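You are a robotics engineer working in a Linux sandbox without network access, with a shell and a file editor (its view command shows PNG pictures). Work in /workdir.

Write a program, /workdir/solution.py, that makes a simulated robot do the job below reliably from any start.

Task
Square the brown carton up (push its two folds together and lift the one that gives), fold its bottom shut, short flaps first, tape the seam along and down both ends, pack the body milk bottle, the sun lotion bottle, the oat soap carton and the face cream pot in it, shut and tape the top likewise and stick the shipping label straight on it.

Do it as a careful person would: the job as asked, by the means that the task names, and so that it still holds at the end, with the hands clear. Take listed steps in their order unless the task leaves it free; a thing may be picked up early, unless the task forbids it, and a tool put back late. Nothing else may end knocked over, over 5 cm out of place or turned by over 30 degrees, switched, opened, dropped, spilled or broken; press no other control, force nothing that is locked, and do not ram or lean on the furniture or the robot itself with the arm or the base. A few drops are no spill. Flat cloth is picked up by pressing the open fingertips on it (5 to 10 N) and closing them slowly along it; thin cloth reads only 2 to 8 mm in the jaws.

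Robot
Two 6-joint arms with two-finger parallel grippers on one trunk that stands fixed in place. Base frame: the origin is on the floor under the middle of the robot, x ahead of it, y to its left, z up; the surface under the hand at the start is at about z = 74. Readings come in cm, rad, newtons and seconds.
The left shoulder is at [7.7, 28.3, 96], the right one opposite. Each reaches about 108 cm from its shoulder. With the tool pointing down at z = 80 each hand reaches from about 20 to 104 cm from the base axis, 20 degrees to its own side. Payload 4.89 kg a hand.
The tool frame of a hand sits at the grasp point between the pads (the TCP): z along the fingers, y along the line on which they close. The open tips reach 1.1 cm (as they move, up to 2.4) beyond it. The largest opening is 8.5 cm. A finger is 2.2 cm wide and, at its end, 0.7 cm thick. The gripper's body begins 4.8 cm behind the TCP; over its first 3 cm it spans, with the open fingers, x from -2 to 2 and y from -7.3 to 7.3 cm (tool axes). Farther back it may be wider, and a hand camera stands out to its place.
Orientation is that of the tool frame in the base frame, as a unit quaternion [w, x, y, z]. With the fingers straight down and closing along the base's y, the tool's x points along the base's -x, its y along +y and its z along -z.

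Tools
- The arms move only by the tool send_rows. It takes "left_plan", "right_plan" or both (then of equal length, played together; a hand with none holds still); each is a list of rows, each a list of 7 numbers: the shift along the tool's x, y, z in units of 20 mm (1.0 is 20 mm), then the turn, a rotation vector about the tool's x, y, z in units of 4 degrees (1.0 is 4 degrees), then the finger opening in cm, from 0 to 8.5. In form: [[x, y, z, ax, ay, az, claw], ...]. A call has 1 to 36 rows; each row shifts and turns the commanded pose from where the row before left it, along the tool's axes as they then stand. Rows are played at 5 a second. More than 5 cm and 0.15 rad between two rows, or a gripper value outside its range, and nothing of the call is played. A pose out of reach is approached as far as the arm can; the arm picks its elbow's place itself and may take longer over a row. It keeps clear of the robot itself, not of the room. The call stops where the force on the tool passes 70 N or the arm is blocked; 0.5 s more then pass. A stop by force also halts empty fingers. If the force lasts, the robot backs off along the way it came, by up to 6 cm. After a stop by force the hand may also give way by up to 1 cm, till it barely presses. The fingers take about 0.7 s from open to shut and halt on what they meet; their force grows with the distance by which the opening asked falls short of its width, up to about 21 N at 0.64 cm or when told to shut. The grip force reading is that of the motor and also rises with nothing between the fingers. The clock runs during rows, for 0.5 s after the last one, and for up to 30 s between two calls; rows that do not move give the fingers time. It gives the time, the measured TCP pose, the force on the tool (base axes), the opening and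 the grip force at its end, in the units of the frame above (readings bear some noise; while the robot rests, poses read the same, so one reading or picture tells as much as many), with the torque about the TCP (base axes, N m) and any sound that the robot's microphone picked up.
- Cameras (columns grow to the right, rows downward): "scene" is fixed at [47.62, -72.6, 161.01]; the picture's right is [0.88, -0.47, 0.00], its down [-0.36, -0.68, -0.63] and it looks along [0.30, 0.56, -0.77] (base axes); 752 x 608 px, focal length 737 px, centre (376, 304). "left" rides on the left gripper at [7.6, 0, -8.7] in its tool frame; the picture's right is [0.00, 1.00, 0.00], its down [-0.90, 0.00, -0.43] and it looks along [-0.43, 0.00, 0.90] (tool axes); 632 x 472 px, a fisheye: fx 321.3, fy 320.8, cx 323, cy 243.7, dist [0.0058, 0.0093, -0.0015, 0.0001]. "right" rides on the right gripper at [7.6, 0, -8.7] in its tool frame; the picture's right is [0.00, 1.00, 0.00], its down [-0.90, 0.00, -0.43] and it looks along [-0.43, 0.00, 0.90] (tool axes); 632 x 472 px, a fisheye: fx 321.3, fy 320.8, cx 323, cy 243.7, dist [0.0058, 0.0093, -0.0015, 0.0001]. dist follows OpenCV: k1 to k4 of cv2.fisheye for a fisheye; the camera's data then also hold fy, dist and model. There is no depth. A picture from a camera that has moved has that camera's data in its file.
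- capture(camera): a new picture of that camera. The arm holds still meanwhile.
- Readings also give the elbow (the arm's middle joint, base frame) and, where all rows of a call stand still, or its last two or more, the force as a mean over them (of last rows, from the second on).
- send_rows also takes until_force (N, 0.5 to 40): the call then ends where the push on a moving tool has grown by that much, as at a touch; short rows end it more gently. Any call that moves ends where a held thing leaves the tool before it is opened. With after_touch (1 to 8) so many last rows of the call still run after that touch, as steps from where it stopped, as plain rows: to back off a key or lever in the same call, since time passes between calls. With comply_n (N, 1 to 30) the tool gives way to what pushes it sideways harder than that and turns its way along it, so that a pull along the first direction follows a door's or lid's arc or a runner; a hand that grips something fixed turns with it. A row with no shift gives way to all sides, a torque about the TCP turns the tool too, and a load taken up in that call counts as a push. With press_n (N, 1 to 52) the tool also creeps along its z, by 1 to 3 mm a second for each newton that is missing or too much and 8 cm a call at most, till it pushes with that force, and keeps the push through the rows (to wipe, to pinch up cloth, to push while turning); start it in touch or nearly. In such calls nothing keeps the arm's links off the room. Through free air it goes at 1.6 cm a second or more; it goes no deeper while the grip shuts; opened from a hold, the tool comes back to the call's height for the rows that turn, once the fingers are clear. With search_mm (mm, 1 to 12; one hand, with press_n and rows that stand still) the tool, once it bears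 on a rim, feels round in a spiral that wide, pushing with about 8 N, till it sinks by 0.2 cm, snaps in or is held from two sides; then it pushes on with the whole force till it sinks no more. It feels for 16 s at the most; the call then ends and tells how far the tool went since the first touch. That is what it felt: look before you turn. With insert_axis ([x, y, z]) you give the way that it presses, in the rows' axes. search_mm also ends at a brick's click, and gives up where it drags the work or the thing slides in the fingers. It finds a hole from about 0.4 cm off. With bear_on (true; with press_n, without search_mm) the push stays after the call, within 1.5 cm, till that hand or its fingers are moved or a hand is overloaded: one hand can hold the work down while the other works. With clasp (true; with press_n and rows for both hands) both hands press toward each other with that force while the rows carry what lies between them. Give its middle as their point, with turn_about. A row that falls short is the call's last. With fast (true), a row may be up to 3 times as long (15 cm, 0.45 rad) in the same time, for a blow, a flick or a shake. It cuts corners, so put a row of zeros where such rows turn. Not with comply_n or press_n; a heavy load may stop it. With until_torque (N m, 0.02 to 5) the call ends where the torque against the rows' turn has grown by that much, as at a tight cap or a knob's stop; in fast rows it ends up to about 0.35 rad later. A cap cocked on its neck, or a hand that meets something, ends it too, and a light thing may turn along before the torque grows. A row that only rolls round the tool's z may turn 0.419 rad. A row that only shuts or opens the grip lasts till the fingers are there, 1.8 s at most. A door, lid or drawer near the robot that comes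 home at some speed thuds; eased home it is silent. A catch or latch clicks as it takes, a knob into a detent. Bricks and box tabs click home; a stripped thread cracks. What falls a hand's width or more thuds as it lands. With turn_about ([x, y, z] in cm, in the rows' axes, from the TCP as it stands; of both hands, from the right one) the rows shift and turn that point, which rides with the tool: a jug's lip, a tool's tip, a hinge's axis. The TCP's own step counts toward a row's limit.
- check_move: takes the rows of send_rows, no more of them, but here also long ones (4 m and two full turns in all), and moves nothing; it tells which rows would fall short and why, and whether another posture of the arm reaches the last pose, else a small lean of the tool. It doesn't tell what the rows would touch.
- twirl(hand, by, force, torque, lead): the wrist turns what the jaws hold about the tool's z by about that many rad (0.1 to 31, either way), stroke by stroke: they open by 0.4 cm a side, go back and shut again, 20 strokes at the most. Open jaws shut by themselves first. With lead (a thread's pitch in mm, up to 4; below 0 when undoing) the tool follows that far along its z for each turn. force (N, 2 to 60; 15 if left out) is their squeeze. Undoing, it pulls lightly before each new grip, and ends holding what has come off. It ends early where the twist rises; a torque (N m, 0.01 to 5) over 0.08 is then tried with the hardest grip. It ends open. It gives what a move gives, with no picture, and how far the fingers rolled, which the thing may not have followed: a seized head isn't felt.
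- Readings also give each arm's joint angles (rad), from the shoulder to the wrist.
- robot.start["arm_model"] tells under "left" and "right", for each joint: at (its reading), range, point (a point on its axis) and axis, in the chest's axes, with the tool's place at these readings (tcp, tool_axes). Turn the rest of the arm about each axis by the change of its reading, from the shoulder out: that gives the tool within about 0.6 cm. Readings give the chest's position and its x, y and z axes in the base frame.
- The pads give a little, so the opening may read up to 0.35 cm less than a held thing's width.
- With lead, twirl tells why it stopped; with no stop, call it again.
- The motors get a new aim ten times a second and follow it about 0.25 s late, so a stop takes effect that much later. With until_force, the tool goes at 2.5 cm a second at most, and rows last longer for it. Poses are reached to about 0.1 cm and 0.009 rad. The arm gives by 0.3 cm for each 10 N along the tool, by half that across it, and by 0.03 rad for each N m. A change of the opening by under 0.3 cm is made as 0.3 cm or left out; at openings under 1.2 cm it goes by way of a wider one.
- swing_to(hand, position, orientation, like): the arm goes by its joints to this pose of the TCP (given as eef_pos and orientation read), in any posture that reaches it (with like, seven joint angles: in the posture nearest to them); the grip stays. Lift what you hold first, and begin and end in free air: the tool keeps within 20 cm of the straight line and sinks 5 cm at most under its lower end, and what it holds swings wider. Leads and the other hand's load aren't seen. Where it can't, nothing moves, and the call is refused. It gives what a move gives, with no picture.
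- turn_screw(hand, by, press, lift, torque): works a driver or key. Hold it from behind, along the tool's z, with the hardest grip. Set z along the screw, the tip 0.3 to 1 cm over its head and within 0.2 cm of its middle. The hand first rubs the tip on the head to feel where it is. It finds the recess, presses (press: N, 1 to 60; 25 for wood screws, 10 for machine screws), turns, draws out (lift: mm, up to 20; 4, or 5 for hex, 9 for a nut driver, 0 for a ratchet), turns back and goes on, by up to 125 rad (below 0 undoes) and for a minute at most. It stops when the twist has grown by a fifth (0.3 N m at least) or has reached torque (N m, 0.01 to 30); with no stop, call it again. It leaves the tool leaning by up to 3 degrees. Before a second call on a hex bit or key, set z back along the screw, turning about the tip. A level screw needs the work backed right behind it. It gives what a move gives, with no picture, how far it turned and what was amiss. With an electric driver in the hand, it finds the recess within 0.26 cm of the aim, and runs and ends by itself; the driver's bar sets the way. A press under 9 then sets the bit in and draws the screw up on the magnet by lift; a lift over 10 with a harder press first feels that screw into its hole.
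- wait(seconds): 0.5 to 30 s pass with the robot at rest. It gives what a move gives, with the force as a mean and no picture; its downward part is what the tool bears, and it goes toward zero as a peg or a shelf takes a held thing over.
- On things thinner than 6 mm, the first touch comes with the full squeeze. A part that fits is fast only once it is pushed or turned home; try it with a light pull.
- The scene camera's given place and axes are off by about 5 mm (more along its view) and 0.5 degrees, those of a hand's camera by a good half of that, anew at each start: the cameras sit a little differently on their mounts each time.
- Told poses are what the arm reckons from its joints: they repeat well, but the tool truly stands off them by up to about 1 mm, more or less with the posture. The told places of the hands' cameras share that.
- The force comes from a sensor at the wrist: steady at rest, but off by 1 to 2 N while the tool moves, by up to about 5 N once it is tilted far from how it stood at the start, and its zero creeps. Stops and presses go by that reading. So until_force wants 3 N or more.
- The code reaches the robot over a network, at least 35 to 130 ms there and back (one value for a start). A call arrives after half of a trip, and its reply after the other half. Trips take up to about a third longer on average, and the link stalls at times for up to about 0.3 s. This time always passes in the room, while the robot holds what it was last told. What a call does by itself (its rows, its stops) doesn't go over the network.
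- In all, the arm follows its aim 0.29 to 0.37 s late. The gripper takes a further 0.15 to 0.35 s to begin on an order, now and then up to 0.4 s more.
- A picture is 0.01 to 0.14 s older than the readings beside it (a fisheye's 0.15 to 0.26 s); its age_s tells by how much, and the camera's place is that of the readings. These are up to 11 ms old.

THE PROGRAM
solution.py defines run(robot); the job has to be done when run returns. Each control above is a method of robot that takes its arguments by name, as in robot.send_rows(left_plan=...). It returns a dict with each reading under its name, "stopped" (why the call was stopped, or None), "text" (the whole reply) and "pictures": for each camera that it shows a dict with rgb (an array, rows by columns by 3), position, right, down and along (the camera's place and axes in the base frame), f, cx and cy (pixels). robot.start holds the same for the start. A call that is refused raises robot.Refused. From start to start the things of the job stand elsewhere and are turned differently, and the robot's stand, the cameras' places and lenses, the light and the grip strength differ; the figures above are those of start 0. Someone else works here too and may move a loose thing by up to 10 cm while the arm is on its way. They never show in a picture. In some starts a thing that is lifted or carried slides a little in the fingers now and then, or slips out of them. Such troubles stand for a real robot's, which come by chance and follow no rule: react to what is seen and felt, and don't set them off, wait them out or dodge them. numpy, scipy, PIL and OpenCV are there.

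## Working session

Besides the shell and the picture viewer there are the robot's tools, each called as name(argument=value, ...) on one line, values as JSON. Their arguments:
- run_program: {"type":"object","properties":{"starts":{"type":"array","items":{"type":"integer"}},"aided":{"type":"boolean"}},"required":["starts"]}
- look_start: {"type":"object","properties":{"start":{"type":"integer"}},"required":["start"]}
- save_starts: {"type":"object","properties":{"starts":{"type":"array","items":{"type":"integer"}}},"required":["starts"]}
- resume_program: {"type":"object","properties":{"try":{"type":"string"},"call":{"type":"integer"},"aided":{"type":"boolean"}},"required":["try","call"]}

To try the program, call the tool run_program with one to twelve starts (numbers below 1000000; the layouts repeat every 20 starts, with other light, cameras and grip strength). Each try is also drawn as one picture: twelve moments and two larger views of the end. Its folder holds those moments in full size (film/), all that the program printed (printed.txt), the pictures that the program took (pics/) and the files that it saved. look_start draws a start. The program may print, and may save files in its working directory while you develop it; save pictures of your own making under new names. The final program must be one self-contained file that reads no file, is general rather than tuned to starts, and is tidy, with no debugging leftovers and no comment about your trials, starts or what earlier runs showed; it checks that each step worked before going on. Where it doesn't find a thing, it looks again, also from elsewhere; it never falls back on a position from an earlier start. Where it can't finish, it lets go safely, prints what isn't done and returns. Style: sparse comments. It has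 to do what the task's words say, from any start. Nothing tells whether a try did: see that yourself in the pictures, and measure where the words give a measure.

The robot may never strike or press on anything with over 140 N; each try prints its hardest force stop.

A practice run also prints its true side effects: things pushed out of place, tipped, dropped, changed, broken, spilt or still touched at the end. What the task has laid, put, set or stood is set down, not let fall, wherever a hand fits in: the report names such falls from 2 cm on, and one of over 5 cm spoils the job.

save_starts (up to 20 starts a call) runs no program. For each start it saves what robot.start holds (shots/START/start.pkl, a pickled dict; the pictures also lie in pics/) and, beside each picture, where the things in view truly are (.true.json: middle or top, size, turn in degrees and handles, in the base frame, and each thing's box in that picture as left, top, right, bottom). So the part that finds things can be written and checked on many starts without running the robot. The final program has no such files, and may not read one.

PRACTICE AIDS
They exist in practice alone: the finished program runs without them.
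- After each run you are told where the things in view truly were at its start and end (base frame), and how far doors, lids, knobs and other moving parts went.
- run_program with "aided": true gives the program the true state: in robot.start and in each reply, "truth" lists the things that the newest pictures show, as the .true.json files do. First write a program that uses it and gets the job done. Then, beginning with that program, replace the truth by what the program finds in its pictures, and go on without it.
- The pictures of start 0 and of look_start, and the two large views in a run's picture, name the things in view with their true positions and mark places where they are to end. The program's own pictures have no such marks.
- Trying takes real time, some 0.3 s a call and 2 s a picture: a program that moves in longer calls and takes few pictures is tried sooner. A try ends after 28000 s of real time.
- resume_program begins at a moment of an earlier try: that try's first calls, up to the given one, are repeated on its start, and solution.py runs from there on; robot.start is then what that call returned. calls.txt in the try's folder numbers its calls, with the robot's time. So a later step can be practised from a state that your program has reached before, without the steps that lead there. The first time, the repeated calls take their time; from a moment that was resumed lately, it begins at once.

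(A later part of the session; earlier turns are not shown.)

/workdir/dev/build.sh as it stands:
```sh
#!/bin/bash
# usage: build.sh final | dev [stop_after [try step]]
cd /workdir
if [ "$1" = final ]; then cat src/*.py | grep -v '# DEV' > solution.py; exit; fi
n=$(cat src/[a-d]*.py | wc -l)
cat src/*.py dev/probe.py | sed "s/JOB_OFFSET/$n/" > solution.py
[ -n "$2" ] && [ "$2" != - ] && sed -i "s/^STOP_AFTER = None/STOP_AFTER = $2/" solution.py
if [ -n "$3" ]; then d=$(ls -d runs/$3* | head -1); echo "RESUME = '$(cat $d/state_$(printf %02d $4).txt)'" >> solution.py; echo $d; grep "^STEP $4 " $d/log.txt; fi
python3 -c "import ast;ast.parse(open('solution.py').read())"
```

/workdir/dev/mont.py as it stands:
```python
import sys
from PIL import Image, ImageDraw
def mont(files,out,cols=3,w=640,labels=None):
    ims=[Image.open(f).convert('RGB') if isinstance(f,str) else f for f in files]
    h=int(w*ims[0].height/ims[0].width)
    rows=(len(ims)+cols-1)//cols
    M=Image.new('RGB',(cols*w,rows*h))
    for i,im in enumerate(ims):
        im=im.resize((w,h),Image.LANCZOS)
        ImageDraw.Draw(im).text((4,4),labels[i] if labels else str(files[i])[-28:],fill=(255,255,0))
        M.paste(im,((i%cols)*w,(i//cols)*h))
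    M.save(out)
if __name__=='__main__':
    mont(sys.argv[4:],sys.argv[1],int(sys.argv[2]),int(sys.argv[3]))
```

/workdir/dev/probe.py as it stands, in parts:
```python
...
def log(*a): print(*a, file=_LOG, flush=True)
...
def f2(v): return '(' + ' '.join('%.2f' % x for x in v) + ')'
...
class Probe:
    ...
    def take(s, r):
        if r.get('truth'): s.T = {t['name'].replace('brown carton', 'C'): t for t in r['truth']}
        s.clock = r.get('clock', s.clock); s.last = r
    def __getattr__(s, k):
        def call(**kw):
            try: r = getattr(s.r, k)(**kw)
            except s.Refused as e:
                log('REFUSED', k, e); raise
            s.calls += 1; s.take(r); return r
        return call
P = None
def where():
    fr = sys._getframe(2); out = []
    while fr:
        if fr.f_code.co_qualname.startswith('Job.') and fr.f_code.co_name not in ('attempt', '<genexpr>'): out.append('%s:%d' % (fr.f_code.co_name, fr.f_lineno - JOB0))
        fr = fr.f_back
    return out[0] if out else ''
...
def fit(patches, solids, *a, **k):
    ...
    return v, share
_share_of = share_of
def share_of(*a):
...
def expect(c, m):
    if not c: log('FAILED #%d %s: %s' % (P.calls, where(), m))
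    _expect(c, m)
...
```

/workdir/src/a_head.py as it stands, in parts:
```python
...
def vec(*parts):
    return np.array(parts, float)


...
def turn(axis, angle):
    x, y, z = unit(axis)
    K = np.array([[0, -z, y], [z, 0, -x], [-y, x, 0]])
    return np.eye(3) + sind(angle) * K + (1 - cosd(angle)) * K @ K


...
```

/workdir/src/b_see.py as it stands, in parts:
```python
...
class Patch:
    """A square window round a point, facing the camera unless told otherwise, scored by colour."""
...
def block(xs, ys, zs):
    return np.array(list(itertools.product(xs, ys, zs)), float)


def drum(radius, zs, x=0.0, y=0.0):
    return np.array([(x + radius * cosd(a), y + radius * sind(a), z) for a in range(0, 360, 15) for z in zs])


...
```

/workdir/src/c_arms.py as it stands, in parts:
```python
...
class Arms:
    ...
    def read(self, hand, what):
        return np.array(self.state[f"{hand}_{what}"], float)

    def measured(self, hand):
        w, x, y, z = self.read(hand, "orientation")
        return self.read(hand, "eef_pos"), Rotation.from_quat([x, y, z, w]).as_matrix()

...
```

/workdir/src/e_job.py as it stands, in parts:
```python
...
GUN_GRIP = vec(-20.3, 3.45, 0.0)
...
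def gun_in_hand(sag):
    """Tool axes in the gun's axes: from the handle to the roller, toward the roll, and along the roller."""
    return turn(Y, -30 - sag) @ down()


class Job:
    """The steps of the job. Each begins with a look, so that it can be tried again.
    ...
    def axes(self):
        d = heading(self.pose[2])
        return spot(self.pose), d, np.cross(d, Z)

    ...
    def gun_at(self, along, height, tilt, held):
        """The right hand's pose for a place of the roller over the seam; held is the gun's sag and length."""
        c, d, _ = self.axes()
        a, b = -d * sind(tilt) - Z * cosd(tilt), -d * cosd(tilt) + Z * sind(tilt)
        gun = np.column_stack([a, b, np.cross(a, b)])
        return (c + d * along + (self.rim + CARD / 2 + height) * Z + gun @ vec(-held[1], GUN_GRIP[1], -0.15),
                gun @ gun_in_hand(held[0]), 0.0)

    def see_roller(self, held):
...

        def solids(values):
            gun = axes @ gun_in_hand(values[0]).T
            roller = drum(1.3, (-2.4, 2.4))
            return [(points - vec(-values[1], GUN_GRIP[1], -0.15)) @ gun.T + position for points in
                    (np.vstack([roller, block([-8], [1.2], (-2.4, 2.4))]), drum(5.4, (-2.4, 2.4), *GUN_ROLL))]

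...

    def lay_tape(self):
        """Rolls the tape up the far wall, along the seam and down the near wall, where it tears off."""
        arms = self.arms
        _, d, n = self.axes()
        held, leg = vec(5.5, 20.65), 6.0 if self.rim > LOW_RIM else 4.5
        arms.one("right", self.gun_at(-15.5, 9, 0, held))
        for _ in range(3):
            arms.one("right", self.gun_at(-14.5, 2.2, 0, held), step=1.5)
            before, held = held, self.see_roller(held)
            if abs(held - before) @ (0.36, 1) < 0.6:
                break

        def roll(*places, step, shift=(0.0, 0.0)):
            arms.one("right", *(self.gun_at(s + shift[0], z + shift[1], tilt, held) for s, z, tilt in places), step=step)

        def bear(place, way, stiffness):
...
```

```bash
cd /workdir; cat > dev/lg.sh <<'E'
d=$(ls -d runs/${R:-}* | tail -1); echo $d
if [ -z "$1" ]; then grep -v '^  #' $d/log.txt | cut -c1-${W:-200}; else sed -n "/^STEP $1 /,/^STEP $(( ${2:-$1} + 1 )) /p" $d/log.txt | cut -c1-${W:-200} | head -${N:-70}; fi
E
chmod +x dev/lg.sh; dev/lg.sh
```

```text
runs/033_start8
STEP 5 tape the bottom: call 78, 180 s
FIT #82 see_carton:130 (58.87 0.32 159.43 88.73 86.95 58.78 57.28) share 0.91 | C(56.2 -6.9 86.6)-20/90 mid(58.95 0.30 86.60) W89 Fb53 Bb53 Lb89 Rb89 (0.4s)
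SEE #87 find:109 tape gun: (60.4 -28.9 -0.9) share 0.84 true None  (0.1s)
SEE #90 take_gun:363 tape gun: (60.4 -28.6 1.1) share 0.87 true (60.2 -28.8 0.0) err(0.23 0.21 1.08) (0.1s)
FIT #98 see_roller:391 (6.85 20.38) share 0.49 | C(56.2 -6.8 86.6)-20/90 mid(58.95 0.40 86.60) W89 Fb90 Bb90 Lb90 Rb90 (0.1s)
FAILED #98 see_roller:393: the tape gun has turned in the fingers
FIT #109 see_carton:130 (58.11 0.70 159.01 89.15 87.55 65.00 57.88) share 0.91 | C(55.4 -6.4 86.6)-19/90 mid(58.20 0.75 86.60) W88 Fb53 Bb53 Lb89 Rb89 (0.5s)
SEE #114 find:109 tape gun: (60.6 -29.1 -1.5) share 0.85 true None  (0.1s)
SEE #117 take_gun:363 tape gun: (60.8 -28.6 0.7) share 0.87 true (60.3 -28.9 -1.0) err(0.51 0.30 1.69) (0.1s)
FIT #125 see_roller:391 (7.20 20.23) share 0.49 | C(55.4 -6.4 86.6)-19/90 mid(58.15 0.75 86.60) W88 Fb90 Bb90 Lb90 Rb90 (0.1s)
FAILED #125 see_roller:393: the tape gun has turned in the fingers
FIT #136 see_carton:130 (57.42 1.11 159.11 89.65 87.55 68.34 57.17) share 0.91 | C(54.7 -6.0 86.6)-19/90 mid(57.50 1.15 86.60) W88 Fb53 Bb53 Lb89 Rb89 (0.4s)
SEE #141 find:109 tape gun: (60.8 -29.1 -0.9) share 0.83 true None  (0.1s)
SEE #144 take_gun:363 tape gun: (61.0 -28.8 -0.4) share 0.88 true (60.5 -29.2 -2.0) err(0.48 0.41 1.65) (0.1s)
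FIT #152 see_roller:391 (2.66 20.00) share 0.49 | C(54.7 -6.1 86.6)-19/90 mid(57.50 1.05 86.60) W88 Fb90 Bb90 Lb90 Rb90 (0.0s)
FAILED #152 see_roller:393: the tape gun has turned in the fingers
FIT #163 see_carton:130 (56.87 1.49 158.52 90.46 89.99 71.78 57.91) share 0.91 | C(54.0 -5.7 86.6)-20/90 mid(56.90 1.40 86.60) W87 Fb53 Bb53 Lb90 Rb89 Bt2 (0.7s)
SEE #168 find:109 tape gun: (60.7 -29.1 -0.5) share 0.85 true None  (0.1s)
SEE #171 take_gun:363 tape gun: (60.9 -28.9 -0.0) share 0.88 true (60.5 -29.1 -1.0) err(0.42 0.21 0.97) (0.1s)
FIT #179 see_roller:391 (2.42 20.19) share 0.50 | C(54.0 -5.7 86.6)-20/90 mid(56.90 1.40 86.60) W88 Fb90 Bb90 Lb90 Rb90 (0.0s)
FAILED #179 see_roller:393: the tape gun has turned in the fingers
END call 185, 410 s
```

```bash
cd /workdir; d=runs/033_start8; ls $d/pics | tr '\n' ' '; python3 - <<'E'
import cv2,glob,numpy as np
d='runs/033_start8/'
L=sorted(glob.glob(d+'pics/*_left.png'))
a=cv2.imread(L[2]); f=cv2.resize(cv2.imread(d+'fit_098.png'),(472,472),interpolation=cv2.INTER_NEAREST)
cv2.imwrite('view/a.png',np.hstack([a,f,cv2.resize(a[60:296,200:436],(472,472),interpolation=cv2.INTER_CUBIC)])); print(L)
E
dev/lg.sh 5 | sed -n 17,34p | cut -c1-150
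```

```text
105_left.json 105_left.png 106_right.json 106_right.png 112_right.json 112_right.png 115_right.json 115_right.png 125_left.json 125_left.png 137_left.json 137_left.png 138_right.json 138_right.png 143_right.json 143_right.png 147_right.json 147_right.png 156_left.json 156_left.png 168_left.json 168_left.png 169_right.json 169_right.png 174_right.json 174_right.png 177_right.json 177_right.png 186_left.json 186_left.png 198_left.json 198_left.png 199_right.json 199_right.png 204_right.json 204_right.png 207_right.json 207_right.png 216_left.json 216_left.png ['runs/033_start8/pics/105_left.png', 'runs/033_start8/pics/125_left.png', 'runs/033_start8/pics/137_left.png', 'runs/033_start8/pics/156_left.png', 'runs/033_start8/pics/168_left.png', 'runs/033_start8/pics/186_left.png', 'runs/033_start8/pics/198_left.png', 'runs/033_start8/pics/216_left.png']
  #94 210s take_gun:369 r(50.5 -31.1 105.6) F(0.4 -0.9 -4.4) g2.2 C(56.2 -6.8 86.6)-20/90 mid(58.95 0.40 86.60) W89 Fb90 Bb90 Lb90 Rb90 
  #95 214s lay_tape:401 r(76.5 -5.9 121.5) F(0.9 0.4 -4.7) g2.2 C(56.2 -6.8 86.6)-20/90 mid(58.95 0.40 86.60) W89 Fb90 Bb90 Lb90 Rb90 
  #96 216s lay_tape:403 r(75.6 -5.6 114.7) F(1.4 0.5 -4.4) g2.2 C(56.2 -6.8 86.6)-20/90 mid(58.95 0.40 86.60) W89 Fb90 Bb90 Lb90 Rb90 
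  #97 217s see_roller:381 wait l(50.9 3.4 93.7) F(0.2 0.8 16.2) g7.1 r(75.6 -5.6 114.7) F(1.3 0.4 -4.3) g2.2 C(56.2 -6.8 86.6)-20/90 mid(58.95 0.40 86
FIT #98 see_roller:391 (6.85 20.38) share 0.49 | C(56.2 -6.8 86.6)-20/90 mid(58.95 0.40 86.60) W89 Fb90 Bb90 Lb90 Rb90 (0.1s)
FAILED #98 see_roller:393: the tape gun has turned in the fingers
  #99 220s let_go:68 l(50.9 3.3 94.2) F(1.2 0.9 6.7) g8.6 C(56.1 -6.8 86.6)-20/90 mid(58.85 0.40 86.60) W88 Fb75 Bb74 Lb89 Rb89 
  #100 222s let_go:70 l(49.9 3.7 105.9) F(0.2 1.4 -0.7) g8.5 C(55.4 -6.4 86.6)-19/90 mid(58.20 0.75 86.60) W88 Fb53 Bb53 Lb89 Rb89 
  #101 224s let_go:70 r(75.6 -5.6 122.6) F(1.0 0.7 -4.9) g2.2 C(55.4 -6.4 86.6)-19/90 mid(58.20 0.75 86.60) W88 Fb53 Bb53 Lb89 Rb89 
  #102 230s put_back:78 r(50.6 -31.1 81.8) F(0.4 -1.0 -4.7) g2.2 C(55.4 -6.4 86.6)-19/90 mid(58.20 0.75 86.60) W88 Fb53 Bb53 Lb89 Rb89 
  #103 233s put_back:79 r(50.6 -31.2 76.9) F(0.1 -0.7 -2.0) g2.2 C(55.4 -6.4 86.6)-19/90 mid(58.20 0.75 86.60) W88 Fb53 Bb53 Lb89 Rb89 ['stopped in ro
  #104 235s put_back:80 r(50.6 -31.2 76.9) F(0.0 -0.7 -0.8) g5.0 C(55.4 -6.4 86.6)-19/90 mid(58.20 0.75 86.60) W88 Fb53 Bb53 Lb89 Rb89 
  #105 236s put_back:81 r(50.7 -31.1 86.9) F(0.4 -0.6 -0.8) g5.0 C(55.4 -6.4 86.6)-19/90 mid(58.20 0.75 86.60) W88 Fb53 Bb53 Lb89 Rb89 
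  #106 241s see_carton:126 l(62.6 10.6 114.9) F(0.3 0.4 0.6) g8.5 r(55.7 -9.8 114.6) F(-0.1 0.2 -0.4) g8.5 C(55.4 -6.4 86.6)-19/90 mid(58.20 0.75 86.6
  #107 242s see_carton:128 wait  C(55.4 -6.4 86.6)-19/90 mid(58.20 0.75 86.60) W88 Fb53 Bb53 Lb89 Rb89 
FIT #109 see_carton:130 (58.11 0.70 159.01 89.15 87.55 65.00 57.88) share 0.91 | C(55.4 -6.4 86.6)-19/90 mid(58.20 0.75 86.60) W88 Fb53 Bb53 Lb89 Rb89
  #110 248s tape:462 l(50.2 3.7 99.8) F(0.7 0.9 0.7) g8.5 r(54.4 -28.9 101.0) F(0.6 -0.3 -0.4) g8.5 C(55.4 -6.4 86.6)-19/90 mid(58.20 0.75 86.60) W88 
  #111 250s tape:464 l(50.0 3.8 93.7) F(2.7 -0.4 14.1) g7.1 C(55.4 -6.4 86.7)-19/90 mid(58.15 0.75 86.70) W88 Fb90 Bb90 Lb90 Rb90 
```

View /workdir/view/a.png

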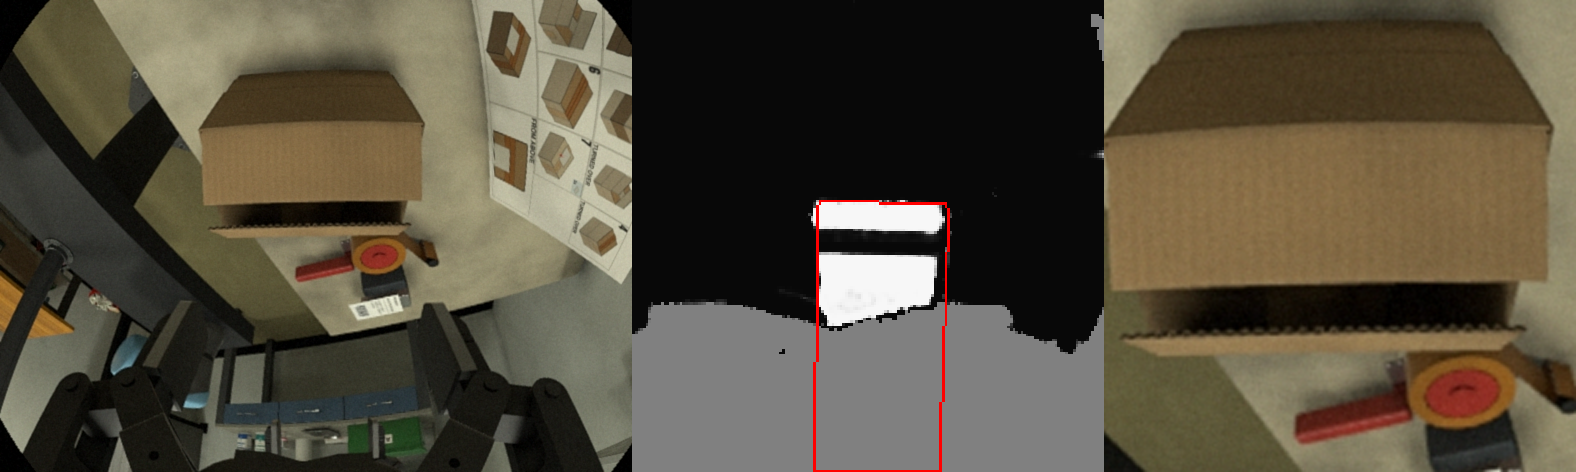

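```bash
cd /workdir; python3 - <<'E'
import cv2,glob,numpy as np
d='runs/033_start8/'
a=cv2.imread(d+'pics/125_left.png'); b=cv2.imread(d+'pics/186_left.png')
cv2.imwrite('view/a.png',np.hstack([a,cv2.resize(a[260:378,264:382],(472,472),interpolation=cv2.INTER_CUBIC),cv2.resize(b[260:378,264:382],(472,472),interpolation=cv2.INTER_CUBIC)]))
E
cat dev/t22.py | head -60
```

```text
def run(robot):
    A = Arms(robot)
    psi = 19; d = vec(-cosd(psi), sind(psi), 0); n = np.cross(d, Z); c = vec(62.0, -0.35, TABLE)
    both(A, [[(A.aim[h][0] + 8 * n * s, None, None) for h, s in (('left', 1), ('right', -1))]])
    H = 10.3
    def push(out, half, h, phi, r, lean, g, off=0.0):
        P = []
        for o in (out, -out):
            nor = o * cosd(phi) + Z * sind(phi)
            P.append(touch(c + o * half + h * Z + r * (Z * cosd(phi) - o * sind(phi)) + nor * (0.18 + off), nor, leaning(o, lean), g))
        return P
    S = lambda phi, r=5.0, off=0.0: push(d, 11.18, H - 0.4, phi, r, 8, 0.0, off)
    a = S(0, 12, 1.2)
    both(A, [(a[0], (vec(70, -15, 100), down(110), 0)), a, S(0, 5, 1.2), S(0)]); show(A, 'outside')
    both(A, [S(p) for p in range(15, 91, 15)], step=1.2); show(A, 'short 90')
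    for p in (130, 150):
        both(A, [S(p, 4.6)], step=0.8); show(A, 'short %d' % p)
    A.wait(14)
    both(A, [S(110, 4.6), S(85, 4.6), S(85, 4.6, 3)], step=1.2); show(A, 'short off')
    both(A, [S(85, 4.6, 11)]); show(A, 'short off')
    L = lambda phi, r=5.0, off=0.0: push(n, 7.68, H, phi, r, 28, 5.0, off)
    def under(m, z):
        return [(at_tip(c + o * m + (H + z) * Z, leaning(o, 10), 5.0, x=-1.1), leaning(o, 10), 5.0) for o in (n, -n)]
    both(A, [under(16, 11), under(16, 1.8)]); show(A, 'outside')
    both(A, [under(11.5, 2.3)], step=0.8); show(A, 'under')
    both(A, [under(8.5, 3.5), push(n, 7.68, H, 10, 4.5, 18, 5.0)], step=0.8); show(A, 'under')
    for ps in ((20,), (35, 50), (65, 80), (90, 97)):
        both(A, [L(p) for p in ps], step=1.0); show(A, 'long %d' % ps[-1])
    A.wait(6); show(A, 'held')
    both(A, [L(p) for p in (75, 60, 45, 30)] + [L(30, 5, 3)], step=1.2); A.wait(); show(A, 'long off')
    T = truth(A.last); c = np.array(T['C']['centre']) + 7.68 * n; c[2] = TABLE; H = 10.48; log(c)
    Tg = turn(Y, -30) @ down(0); tp = vec(-20.3, 3.45, 0)
    p = vec(70.85, -34.4, 76.9) + tp
    R = leaning(d, 25)
    hold = lambda z, g, s=8.0: touch(c + d * s + (H + z) * Z, Z, R, g)
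    both(A, [((A.aim['left'][0] + 8 * Z, None, None), (p + 25 * Z, Tg, 5)), (hold(12, 8.5), (p + 15 * Z, Tg, 5)), (hold(5.5, 8.5), (p + 8 * Z, Tg, 5))]); show(A, 'above')
    A.play({'left': [hold(2, 8), hold(0, 7)]}, step=1); show(A, 'hold')
    A.play({'left': [hold(-0.7, 7)]}, step=1); show(A, 'hold')
    A.play({'right': [(p, Tg, 5), (p, Tg, 0), (p, Tg, 0), (p, Tg, 0)]}); show(A, 'grip', ['right'], tq=True)
    A.by('right', 22 * Z, step=1.5); show(A, 'lift', ['right'], tq=True)
    G = gun_axes(d, 0); o = c - d * 15 + (H + 4) * Z
    A.go('right', o + G @ tp, G @ Tg); A.wait(); robot.capture(camera='left'); A.wait(); show(A, 'ready', tq=True)
    g = truth(A.last)['red tape gun']
    v = G.T @ (np.array(g['centre']) - g['handles'][0]); sag = math.degrees(math.atan2(-v[2], v[0]))
    G = G @ turn(Y, sag); Tg = G.T @ A.rot('right'); tp = G.T @ (A.pos('right') - g['handles'][0]) + vec(-23.35, 3.45, 0); log(sag, tp)
    def gp(s, z, tau):
        G = gun_axes(d, tau); return (c + d * s + (H + z) * Z + G @ tp, G @ Tg, 0)
    def mv(tag, *pts, **kw):
        A.play({'right': [gp(*p) for p in pts]}, **kw); F = A.force('right') - F0
        show(A, tag + ' %s Fd %.1f Fn %.1f Fz %.1f' % (pts[-1], F @ d, F @ n, F[2]), [])
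    F0 = A.force('right')
    mv('near', (-14.5, 0, 0), (-14.5, -6, 0))
    mv('press', (-11.0, -6, 0), step=0.4)
    mv('up', (-11.0, -3, 5), (-11.0, -0.3, 12), step=0.7)
    mv('corner', (-11.2, 0.7, 15), (-11.2, 1.1, 15), (-10.5, 1.1, 15), step=0.3)
    mv('top', (-9.5, 0.9, 15), (-4, 0.9, 20), step=0.8)
    R = leaning(n, 30)
    pin = lambda z: touch(c - d * 1 + n * 6 + (H + z) * Z, Z, R, 5.0)
    A.by('left', 4 * Z)
    A.play({'left': [(A.aim['left'][0] + n * 12, None, None), (pin(5)[0] + 7 * n, R, 5), pin(3)]})
```

View /workdir/view/a.png

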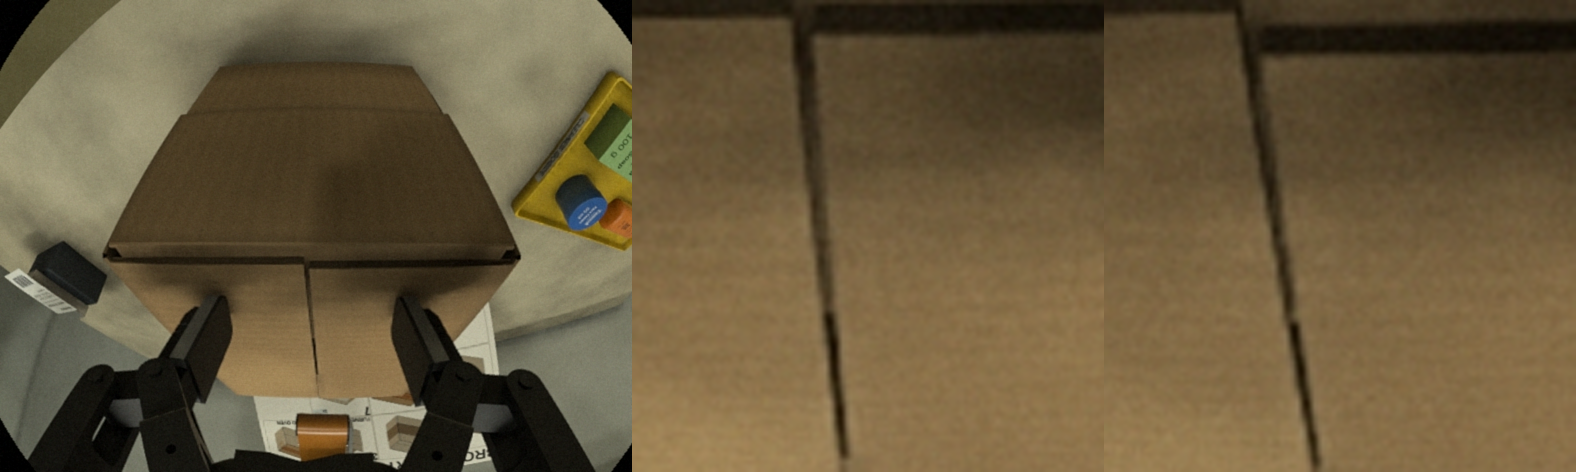

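```bash
cd /workdir; python3 - <<'E'
import cv2,glob,numpy as np
d='runs/033_start8/'
ims=[cv2.resize(cv2.imread(d+'pics/%d_left.png'%k)[372:472,273:373],(400,400),interpolation=cv2.INTER_CUBIC) for k in (125,156,186,216)]
fs=[cv2.resize(cv2.imread(d+'fit_%03d.png'%k),(400,400)) for k in (98,125,152,179)]
cv2.imwrite('view/a.png',np.vstack([np.hstack(ims),np.hstack(fs)]))
E
```

```text
(no output)
```

View /workdir/view/a.png

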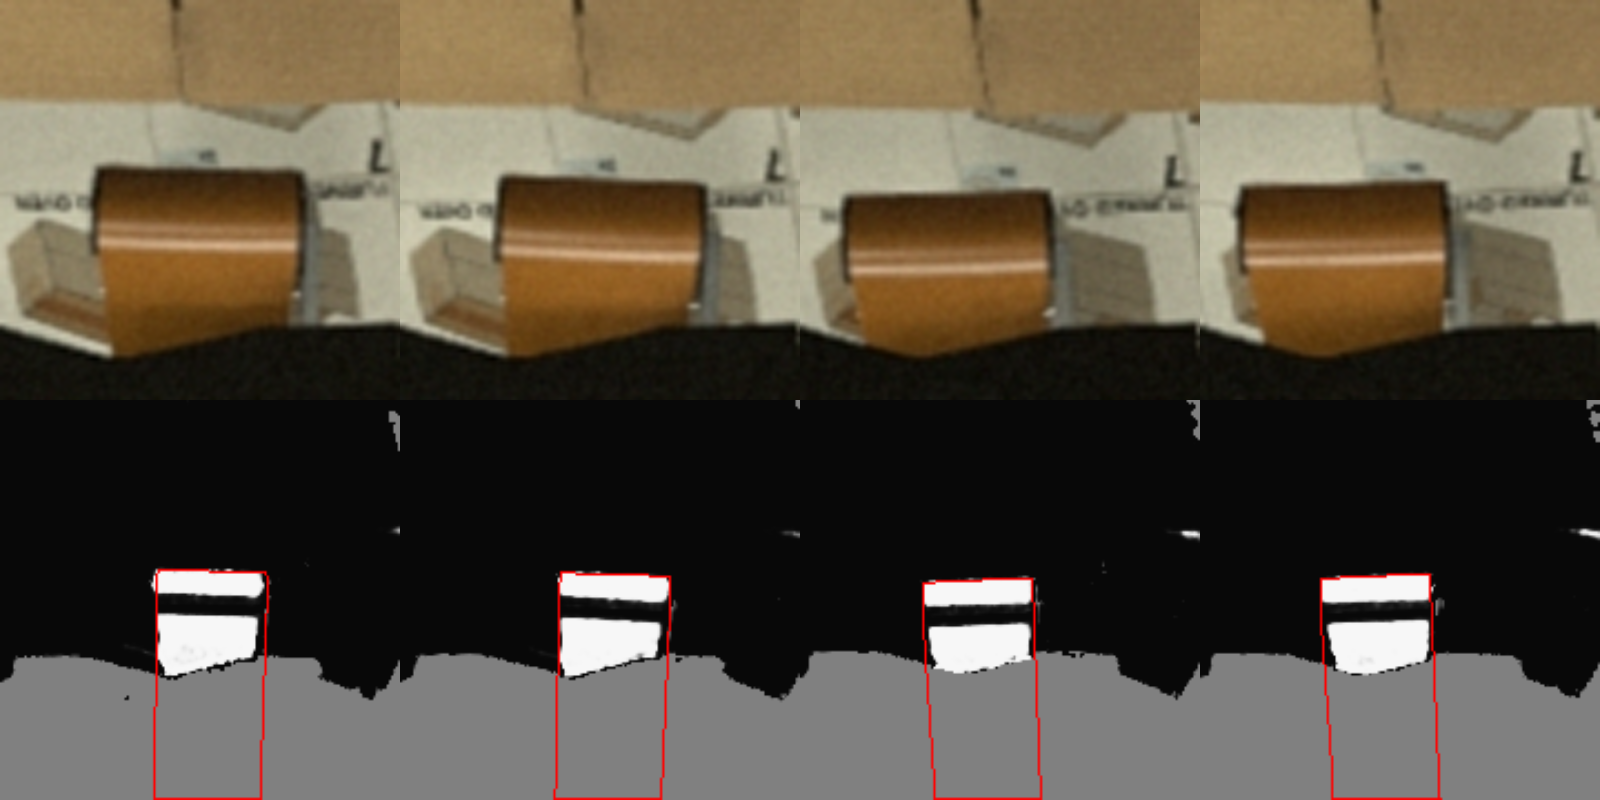

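```bash
cd /workdir; python3 - <<'E'
s=open('src/e_job.py').read()
old=s[s.index("        def solids(values):\n            gun = axes @ gun_in_hand"):s.index("    def lay_tape(self):")]
new='''        def roller(values):
            points = np.vstack([drum(1.3, (-2.4, 2.4)), block([-3], [1.25], (-2.4, 2.4))])
            return [(points - vec(-values[1], GUN_GRIP[1], -0.15)) @ gun_in_hand(values[0]) @ axes.T + position]

        held, share = fit([Patch(view, roller(held)[0].mean(axis=0), 9, ("tape", "orange"))], roller,
                          [held + (sag, slide) for sag in range(-12, 13, 2) for slide in range(-2, 3)], (1.0, 0.4))
        expect(share > 0.45 and abs(held[0] - 5) < 14, "the tape gun has turned in the fingers")
        return held

'''
s=s.replace(old,new).replace("self.gun_at(-14.5, 2.2, 0, held)","self.gun_at(-14.5, 2.0, 0, held)")
open('src/e_job.py','w').write(s)
s=open('dev/probe.py').read()
s=s.replace("_share_of = share_of",'''_see_roller = Job.see_roller
def see_roller(self, held):
    try: return _see_roller(self, held)
    finally:
        g = P.T.get('red tape gun')
        if g:
            p, R = self.arms.measured('right'); G = R @ gun_in_hand(0).T
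            v = G.T @ (np.array(g['centre']) - g['handles'][0]); sag = math.degrees(math.atan2(-v[2], v[0]))
            log('GUN true sag %.1f grip %s' % (sag, f2((G @ turn(Y, sag)).T @ (p - g['handles'][0]) + vec(-23.35, 3.45, 0))))
Job.see_roller = see_roller
_share_of = share_of''')
open('dev/probe.py','w').write(s)
E
dev/build.sh dev - 032 5
```

```text
runs/032_start8
STEP 5 tape the bottom: call 78, 180 s
```

resume_program(try="032_start8", call=78, aided=true)

```text
start 8: the program ran to its end; ended at 326 s after 99 calls; force stops 0; side effects: none; picture: runs/034_start8/film.png
truly, at the start (base frame, cm): brown carton middle [54.8, 6.2, 74.2], turned -90.0 degrees; body milk bottle middle [70.2, 44.4, 75.7], turned -35.0 degrees; brown carton inside top [50.3, 6.2, 81.8], turned -90.0 degrees; sun lotion bottle middle [77.1, 39.6, 75.7], turned -35.0 degrees; oat soap carton middle [62.2, 32.8, 75.9], turned -35.0 degrees; face cream pot middle [69.1, 28.0, 76.4], turned -35.0 degrees; shipping label middle [56.3, -44.0, 81.5], turned -90.0 degrees; brown carton back wall middle [54.8, -8.8, 75.1], turned to 178.0 degrees (shut 90.0, open 0.0); brown carton right wall middle [54.8, -12.3, 74.4], turned to 2.0 degrees (shut 90.0, open 0.0); brown carton back top flap middle [63.7, -8.8, 75.1], turned to 0.0 degrees (shut 90.0, open 0.0); brown carton back bottom flap middle [45.9, -8.8, 75.1], turned to 0.0 degrees (shut 90.0, open 0.0); brown carton right top flap middle [63.3, -12.3, 74.4], turned to -0.0 degrees (shut 90.0, open 0.0); brown carton right bottom flap middle [46.3, -12.3, 74.4], turned to -0.0 degrees (shut 90.0, open 0.0); yellow kit tray middle [69.9, 36.6, 74.9], turned -35.0 degrees; red tape gun middle [56.8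, -29.5, 76.9], turned 0.0 degrees; brown carton front top flap middle [63.7, 6.2, 74.2], turned to 0.0 degrees (shut 90.0, open 0.0)
truly, at the end (base frame, cm): brown carton middle [55.6, -6.5, 86.6], turned -19.0 degrees; body milk bottle middle [70.2, 44.4, 75.7], turned -35.0 degrees; brown carton inside top [58.2, 0.8, 91.1], turned -19.0 degrees; sun lotion bottle middle [77.1, 39.6, 75.7], turned -35.0 degrees; oat soap carton middle [62.2, 32.8, 75.9], turned -35.0 degrees; face cream pot middle [69.1, 28.0, 76.4], turned -35.0 degrees; shipping label middle [56.3, -44.0, 81.5], turned -90.0 degrees; brown carton back bottom flap middle [60.2, 4.9, 94.0], turned to 53.3 degrees (shut 90.0, open 0.0); brown carton right bottom flap middle [65.4, -1.7, 91.4], turned to 89.2 degrees (shut 90.0, open 0.0); brown carton front bottom flap middle [56.7, -3.6, 94.0], turned to 53.3 degrees (shut 90.0, open 0.0); brown carton right wall middle [69.0, -3.0, 86.6], turned to 87.9 degrees (shut 90.0, open 0.0); brown carton back wall middle [61.2, 7.8, 86.6], turned to 92.1 degrees (shut 90.0, open 0.0); brown carton left bottom flap middle [51.4, 3.0, 91.4], turned to 89.5 degrees (shut 90.0, open 0.0); brown carton left wall middle [47.9, 4.4, 86.6], turned to 87.9 degrees (shut 90.0, open 0.0); brown carton right top flap middle [69.0, -3.0, 78.2], turned to 0.1 degrees (shut 90.0, open 0.0); brown carton back top flap middle [61.2, 7.8, 77.8], turned to 1.2 degrees (shut 90.0, open 0.0)
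truly, parts that move: brown carton back wall turns from 90 (shut) to 0 (open) degrees: 178 at the start, 91 to 178 on the way, 92.1 at the end; brown carton right wall turns from 90 (shut) to 0 (open) degrees: 2 at the start, 2 to 89 on the way, 87.9 at the end; brown carton back top flap turns from 90 (shut) to 0 (open) degrees: 0 at the start, 0 to 1.2 on the way, 1.2 at the end; brown carton back bottom flap turns from 90 (shut) to 0 (open) degrees: 0 at the start, 0 to 90.3 on the way, 53.3 at the end; brown carton right top flap turns from 90 (shut) to 0 (open) degrees: -0 at the start, -0 to 0.1 on the way, 0.1 at the end; brown carton right bottom flap turns from 90 (shut) to 0 (open) degrees: -0 at the start, -0 to 90.1 on the way, 89.2 at the end; brown carton front top flap turns from 90 (shut) to 0 (open) degrees: 0 at the start, 0 to 1.3 on the way, 1.2 at the end; brown carton front bottom flap turns from 90 (shut) to 0 (open) degrees: 52.8 at the start, 52.8 to 90.3 on the way, 53.3 at the end
Trying again: the thing slipped out of the fingers
Trying again: I can't find the tape gun
Trying again: I can't find the tape gun
Stopped because I can't find the tape gun. Not done: tape the bottom; tip the carton on its end; set it upright; spread the top flaps; pack the body milk bottle; pack the sun lotion bottle; pack the oat soap carton; pack the face cream pot; fold the top shut; tape the top; stick the label on.
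```

```bash
cd /workdir; dev/lg.sh
```

```text
runs/034_start8
STEP 5 tape the bottom: call 78, 180 s
FIT #82 see_carton:130 (58.94 0.26 159.68 89.97 89.97 58.06 54.78) share 0.91 | C(56.2 -6.9 86.6)-20/90 mid(58.95 0.30 86.60) W89 Fb53 Bb53 Lb89 Rb89 (0.7s)
SEE #87 find:109 tape gun: (60.5 -28.8 0.3) share 0.83 true None  (0.1s)
SEE #90 take_gun:363 tape gun: (60.6 -28.7 0.7) share 0.88 true (60.2 -28.8 0.0) err(0.45 0.11 0.74) (0.1s)
FIT #103 see_carton:130 (58.41 0.70 160.62 93.64 89.86 57.99 55.33) share 0.92 | C(55.7 -6.5 86.6)-19/90 mid(58.45 0.65 86.60) W88 Fb53 Bb53 Lb89 Rb89 (0.3s)
SEE #108 find:109 tape gun: None share 0.55 true None  (0.1s)
SEE #113 search:97 tape gun: None share 0.55 true (60.0 -32.0 7.0)  (0.3s)
SEE #117 search:97 tape gun: None share 0.55 true (60.0 -32.0 7.0)  (0.2s)
SEE #121 search:97 tape gun: None share 0.55 true None  (0.4s)
FIT #129 see_carton:130 (58.32 0.64 159.96 95.33 90.43 59.05 55.83) share 0.92 | C(55.7 -6.5 86.6)-19/90 mid(58.45 0.65 86.60) W88 Fb53 Bb53 Lb90 Rb89 (0.5s)
SEE #134 find:109 tape gun: None share 0.55 true None  (0.1s)
SEE #139 search:97 tape gun: None share 0.55 true (60.0 -32.0 7.0)  (0.3s)
SEE #143 search:97 tape gun: None share 0.55 true (60.0 -32.0 7.0)  (0.2s)
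SEE #147 search:97 tape gun: None share 0.55 true None  (0.3s)
FIT #155 see_carton:130 (58.40 0.81 159.94 98.03 92.00 57.75 55.15) share 0.92 | C(55.7 -6.5 86.6)-19/90 mid(58.45 0.65 86.60) W88 Fb53 Bb53 Lb90 Rb89 (0.4s)
SEE #160 find:109 tape gun: None share 0.55 true None  (0.1s)
SEE #165 search:97 tape gun: None share 0.55 true (60.0 -32.0 7.0)  (0.4s)
SEE #169 search:97 tape gun: None share 0.55 true (60.0 -32.0 7.0)  (0.2s)
SEE #173 search:97 tape gun: None share 0.55 true None  (0.2s)
END call 177, 326 s
```

```bash
cd /workdir; dev/lg.sh 5 | sed -n 12,30p | cut -c1-260; W=400 dev/lg.sh 5 | grep -i stopped | cut -c 100-400; d=runs/034_start8; ls $d/pics/*.png | tr '\n' ' '; python3 dev/mont.py view/a.png 3 520 $(ls $d/pics/*_right.png | sed -n '3,6p') $(ls $d/film/* | sed -n '9,10p')
```

```text
  #89 198s take_gun:363 wait l(50.9 3.3 93.6) F(0.6 0.5 15.8) g7.2 C(56.2 -6.9 86.6)-20/90 mid(58.95 0.30 86.60) W89 Fb90 Bb90 Lb90 Rb90 
SEE #90 take_gun:363 tape gun: (60.6 -28.7 0.7) share 0.88 true (60.2 -28.8 0.0) err(0.45 0.11 0.74) (0.1s)
  #91 202s take_gun:366 r(50.8 -31.2 76.8) F(0.0 -0.6 -0.4) g5.0 C(56.2 -6.9 86.6)-20/90 mid(58.95 0.30 86.60) W89 Fb90 Bb90 Lb90 Rb90 
  #92 204s take_gun:368 r(50.8 -31.2 76.8) F(0.1 -0.8 0.1) g2.2 C(56.2 -6.9 86.6)-20/90 mid(58.95 0.30 86.60) W89 Fb90 Bb90 Lb90 Rb90 
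  #93 205s take_gun:368 wait l(50.9 3.3 93.6) F(0.5 0.5 15.8) g7.2 C(56.2 -6.9 86.6)-20/90 mid(58.95 0.30 86.60) W89 Fb90 Bb90 Lb90 Rb90 
  #95 212s take_gun:369 wait l(50.9 3.3 94.0) F(-0.4 1.6 7.6) g7.0 C(56.2 -6.9 86.6)-20/90 mid(58.95 0.30 86.60) W89 Fb87 Bb87 Lb90 Rb90 
  #95 212s take_gun:369 r(50.9 -31.2 105.5) F(0.1 -0.6 -0.4) g0.0 C(56.2 -6.9 86.6)-20/90 mid(58.95 0.30 86.60) W89 Fb87 Bb87 Lb90 Rb90 
  #96 214s let_go:68 l(51.0 3.3 94.2) F(1.0 1.5 6.6) g8.6 C(56.1 -6.8 86.6)-19/90 mid(58.85 0.40 86.60) W88 Fb75 Bb75 Lb89 Rb89 
  #97 216s let_go:70 l(50.1 3.6 106.7) F(0.7 1.4 -0.5) g8.5 C(55.7 -6.5 86.6)-19/90 mid(58.45 0.65 86.60) W88 Fb53 Bb53 Lb89 Rb89 
  #98 217s let_go:68 r(50.9 -31.2 105.5) F(0.2 -0.5 -0.5) g1.5 C(55.7 -6.5 86.6)-19/90 mid(58.45 0.65 86.60) W88 Fb53 Bb53 Lb89 Rb89 
  #99 218s let_go:70 r(49.9 -31.2 107.2) F(0.3 -0.5 -0.6) g1.5 C(55.7 -6.5 86.6)-19/90 mid(58.45 0.65 86.60) W88 Fb53 Bb53 Lb89 Rb89 
  #100 222s see_carton:126 l(62.8 10.7 115.8) F(0.2 0.3 0.6) g8.5 r(55.1 -10.1 115.0) F(0.0 -0.2 -0.9) g8.5 C(55.7 -6.5 86.6)-19/90 mid(58.45 0.65 86.60) W88 Fb53 Bb53 Lb89 Rb89 
  #101 224s see_carton:128 wait  C(55.7 -6.5 86.6)-19/90 mid(58.45 0.65 86.60) W88 Fb53 Bb53 Lb89 Rb89 
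FIT #103 see_carton:130 (58.41 0.70 160.62 93.64 89.86 57.99 55.33) share 0.92 | C(55.7 -6.5 86.6)-19/90 mid(58.45 0.65 86.60) W88 Fb53 Bb53 Lb89 Rb89 (0.3s)
  #104 228s tape:459 l(50.4 3.6 99.8) F(0.8 1.8 1.6) g8.5 r(54.6 -28.7 101.0) F(-0.1 -0.6 -0.2) g8.5 C(55.7 -6.5 86.6)-19/90 mid(58.45 0.65 86.60) W88 Fb53 Bb53 Lb89 Rb89 
  #105 231s tape:461 l(50.2 3.6 93.7) F(-0.5 2.4 16.3) g7.2 C(55.7 -6.6 86.6)-19/90 mid(58.45 0.60 86.60) W88 Fb90 Bb90 Lb90 Rb90 
  #106 233s find:108 r(54.5 -28.7 101.0) F(0.1 -0.5 0.1) g8.5 C(55.7 -6.6 86.6)-19/90 mid(58.45 0.60 86.60) W88 Fb90 Bb90 Lb90 Rb90 
  #107 234s find:109 wait l(50.2 3.6 93.7) F(-0.8 2.2 16.2) g7.2 C(55.7 -6.6 86.6)-19/90 mid(58.45 0.60 86.60) W88 Fb90 Bb90 Lb90 Rb90 
SEE #108 find:109 tape gun: None share 0.55 true None  (0.1s)
runs/034_start8/pics/106_left.png runs/034_start8/pics/107_right.png runs/034_start8/pics/113_right.png runs/034_start8/pics/116_right.png runs/034_start8/pics/130_left.png runs/034_start8/pics/131_right.png runs/034_start8/pics/137_right.png runs/034_start8/pics/141_left.png runs/034_start8/pics/142_right.png runs/034_start8/pics/146_left.png runs/034_start8/pics/147_right.png runs/034_start8/pics/150_left.png runs/034_start8/pics/151_right.png runs/034_start8/pics/159_left.png runs/034_start8/pics/160_right.png runs/034_start8/pics/165_right.png runs/034_start8/pics/170_left.png runs/034_start8/pics/171_right.png runs/034_start8/pics/174_left.png runs/034_start8/pics/175_right.png runs/034_start8/pics/178_left.png runs/034_start8/pics/179_right.png runs/034_start8/pics/187_left.png runs/034_start8/pics/188_right.png runs/034_start8/pics/194_right.png runs/034_start8/pics/198_left.png runs/034_start8/pics/199_right.png runs/034_start8/pics/202_left.png runs/034_start8/pics/203_right.png runs/034_start8/pics/206_left.png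 runs/034_start8/pics/207_right.png 
```

View /workdir/view/a.png

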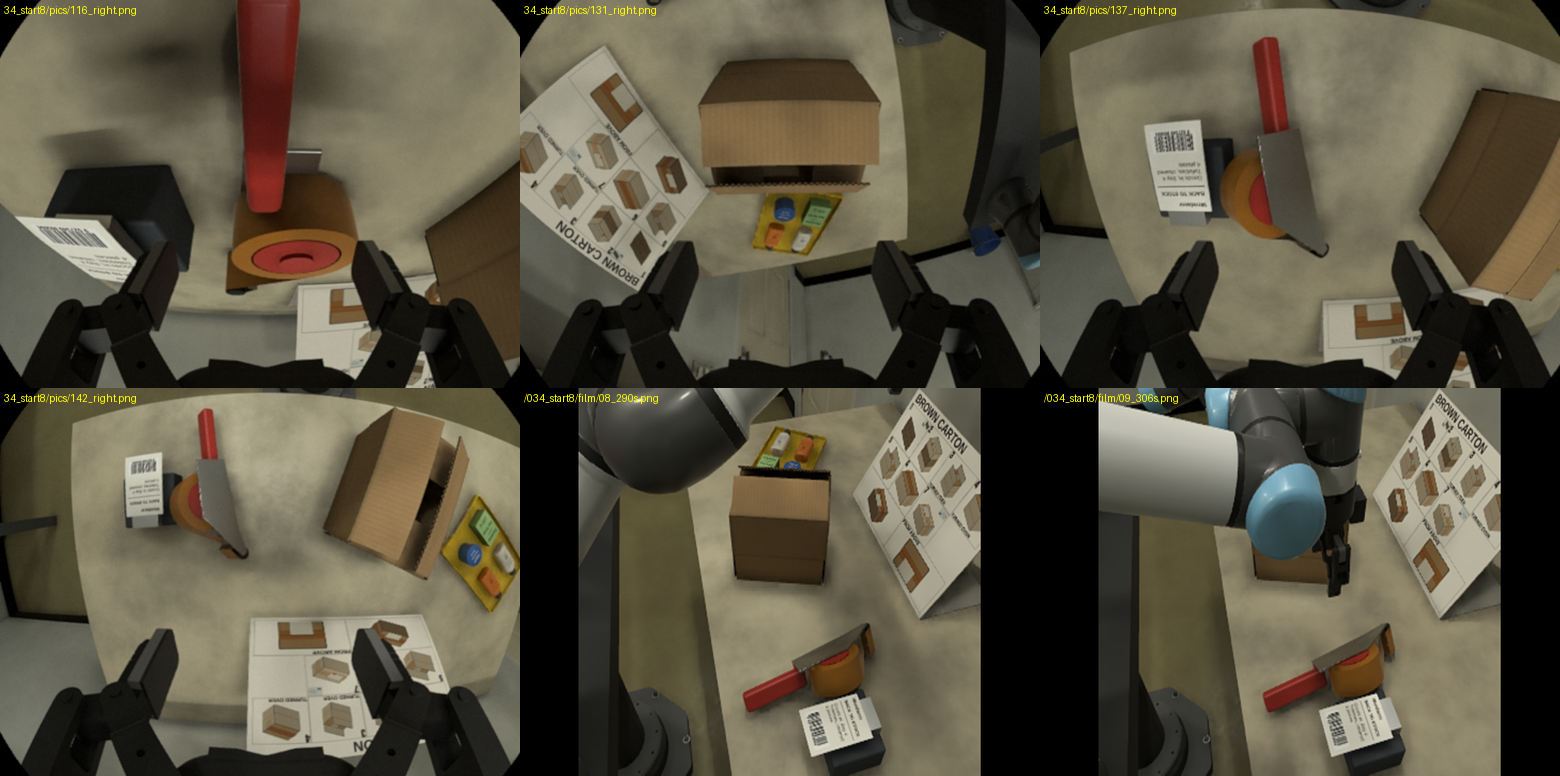

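```bash
cd /workdir; python3 - <<'E'
s=open('dev/probe.py').read()
s=s.replace("            s.calls += 1; s.take(r); return r","""            s.calls += 1; s.take(r)
            if r.get('stopped') and 'as much as was asked' not in r['stopped'] or r.get('heard'): log('STOP #%d %.0fs %s of %d rows: %s heard %s' % (s.calls, s.clock, where(), len(kw.get('left_plan') or kw.get('right_plan') or []), r.get('stopped'), r.get('heard')))
            return r""")
open('dev/probe.py','w').write(s)
E
cat runs/034_start8/calls.txt | sed -n '92,97p'; dev/build.sh dev - 032 5
```

```text
92 204.0 s send_rows
93 205.1 s wait
94 210.4 s send_rows
95 211.5 s wait
96 213.7 s send_rows
97 215.5 s send_rows
runs/032_start8
STEP 5 tape the bottom: call 78, 180 s
```

resume_program(try="032_start8", call=78, aided=true)

```text
start 8: the program ran to its end; ended at 622 s after 254 calls; force stops 0; side effects: none; picture: runs/035_start8/film.png
truly, at the start (base frame, cm): brown carton middle [54.8, 6.2, 74.2], turned -90.0 degrees; body milk bottle middle [70.2, 44.4, 75.7], turned -35.0 degrees; brown carton inside top [50.3, 6.2, 81.8], turned -90.0 degrees; sun lotion bottle middle [77.1, 39.6, 75.7], turned -35.0 degrees; oat soap carton middle [62.2, 32.8, 75.9], turned -35.0 degrees; face cream pot middle [69.1, 28.0, 76.4], turned -35.0 degrees; shipping label middle [56.3, -44.0, 81.5], turned -90.0 degrees; brown carton back wall middle [54.8, -8.8, 75.1], turned to 178.0 degrees (shut 90.0, open 0.0); brown carton right wall middle [54.8, -12.3, 74.4], turned to 2.0 degrees (shut 90.0, open 0.0); brown carton back top flap middle [63.7, -8.8, 75.1], turned to 0.0 degrees (shut 90.0, open 0.0); brown carton back bottom flap middle [45.9, -8.8, 75.1], turned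 to 0.0 degrees (shut 90.0, open 0.0); brown carton right top flap middle [63.3, -12.3, 74.4], turned to -0.0 degrees (shut 90.0, open 0.0); brown carton right bottom flap middle [46.3, -12.3, 74.4], turned to -0.0 degrees (shut 90.0, open 0.0); yellow kit tray middle [69.9, 36.6, 74.9], turned -35.0 degrees; red tape gun middle [56.8, -29.5, 76.9], turned 0.0 degrees; brown carton front top flap middle [63.7, 6.2, 74.2], turned to 0.0 degrees (shut 90.0, open 0.0)
truly, at the end (base frame, cm): brown carton middle [58.3, -6.9, 79.2], turned 159.0 degrees; body milk bottle middle [57.4, 0.0, 76.0], turned -20.0 degrees; brown carton inside top [61.1, 0.3, 74.8], turned 159.0 degrees; sun lotion bottle middle [77.1, 39.6, 75.7], turned -35.0 degrees; oat soap carton middle [62.2, 32.8, 75.9], turned -35.0 degrees; face cream pot middle [69.1, 28.0, 76.4], turned -35.0 degrees; shipping label middle [56.3, -44.0, 81.5], turned -90.0 degrees; brown carton left top flap middle [71.4, -3.8, 87.7], turned to 0.0 degrees (shut 90.0, open 0.0); brown carton right top flap middle [50.6, 4.4, 87.7], turned to 0.1 degrees (shut 90.0, open 0.0); brown carton front top flap middle [57.1, -10.0, 86.2], turned to -60.4 degrees (shut 90.0, open 0.0); brown carton back top flap middle [65.0, 10.6, 86.1], turned to -61.5 degrees (shut 90.0, open 0.0); brown carton back wall middle [63.7, 7.5, 79.2], turned to 91.0 degrees (shut 90.0, open 0.0); brown carton left wall middle [71.4, -3.8, 79.2], turned to 89.0 degrees (shut 90.0, open 0.0); brown carton right wall middle [50.6, 4.4, 79.2], turned to 89.0 degrees (shut 90.0, open 0.0); brown carton front bottom flap middle [59.7, -3.3, 74.2], turned to 90.1 degrees (shut 90.0, open 0.0); brown carton left bottom flap middle [67.9, -2.4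, 74.6], turned to 89.8 degrees (shut 90.0, open 0.0)
truly, parts that move: brown carton back wall turns from 90 (shut) to 0 (open) degrees: 178 at the start, 91 to 178 on the way, 91 at the end; brown carton right wall turns from 90 (shut) to 0 (open) degrees: 2 at the start, 2 to 89 on the way, 89 at the end; brown carton back top flap turns from 90 (shut) to 0 (open) degrees: 0 at the start, -107 to 1.7 on the way, -61.5 at the end; brown carton back bottom flap turns from 90 (shut) to 0 (open) degrees: 0 at the start, 0 to 90.3 on the way, 90 at the end; brown carton right top flap turns from 90 (shut) to 0 (open) degrees: -0 at the start, -0 to 0.1 on the way, 0.1 at the end; brown carton right bottom flap turns from 90 (shut) to 0 (open) degrees: -0 at the start, -0 to 90.2 on the way, 89.8 at the end; brown carton front top flap turns from 90 (shut) to 0 (open) degrees: 0 at the start, -105 to 1 on the way, -60.4 at the end; brown carton front bottom flap turns from 90 (shut) to 0 (open) degrees: 52.8 at the start, 52.8 to 90.3 on the way, 90.1 at the end
Trying again: I don't see the body milk bottle in the carton
Trying again: I can't see the body milk bottle from above
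Trying again: I can't see the body milk bottle from above
Stopped because I don't see the body milk bottle in the carton. Not done: pack the body milk bottle; pack the sun lotion bottle; pack the oat soap carton; pack the face cream pot; fold the top shut; tape the top; stick the label on.
```

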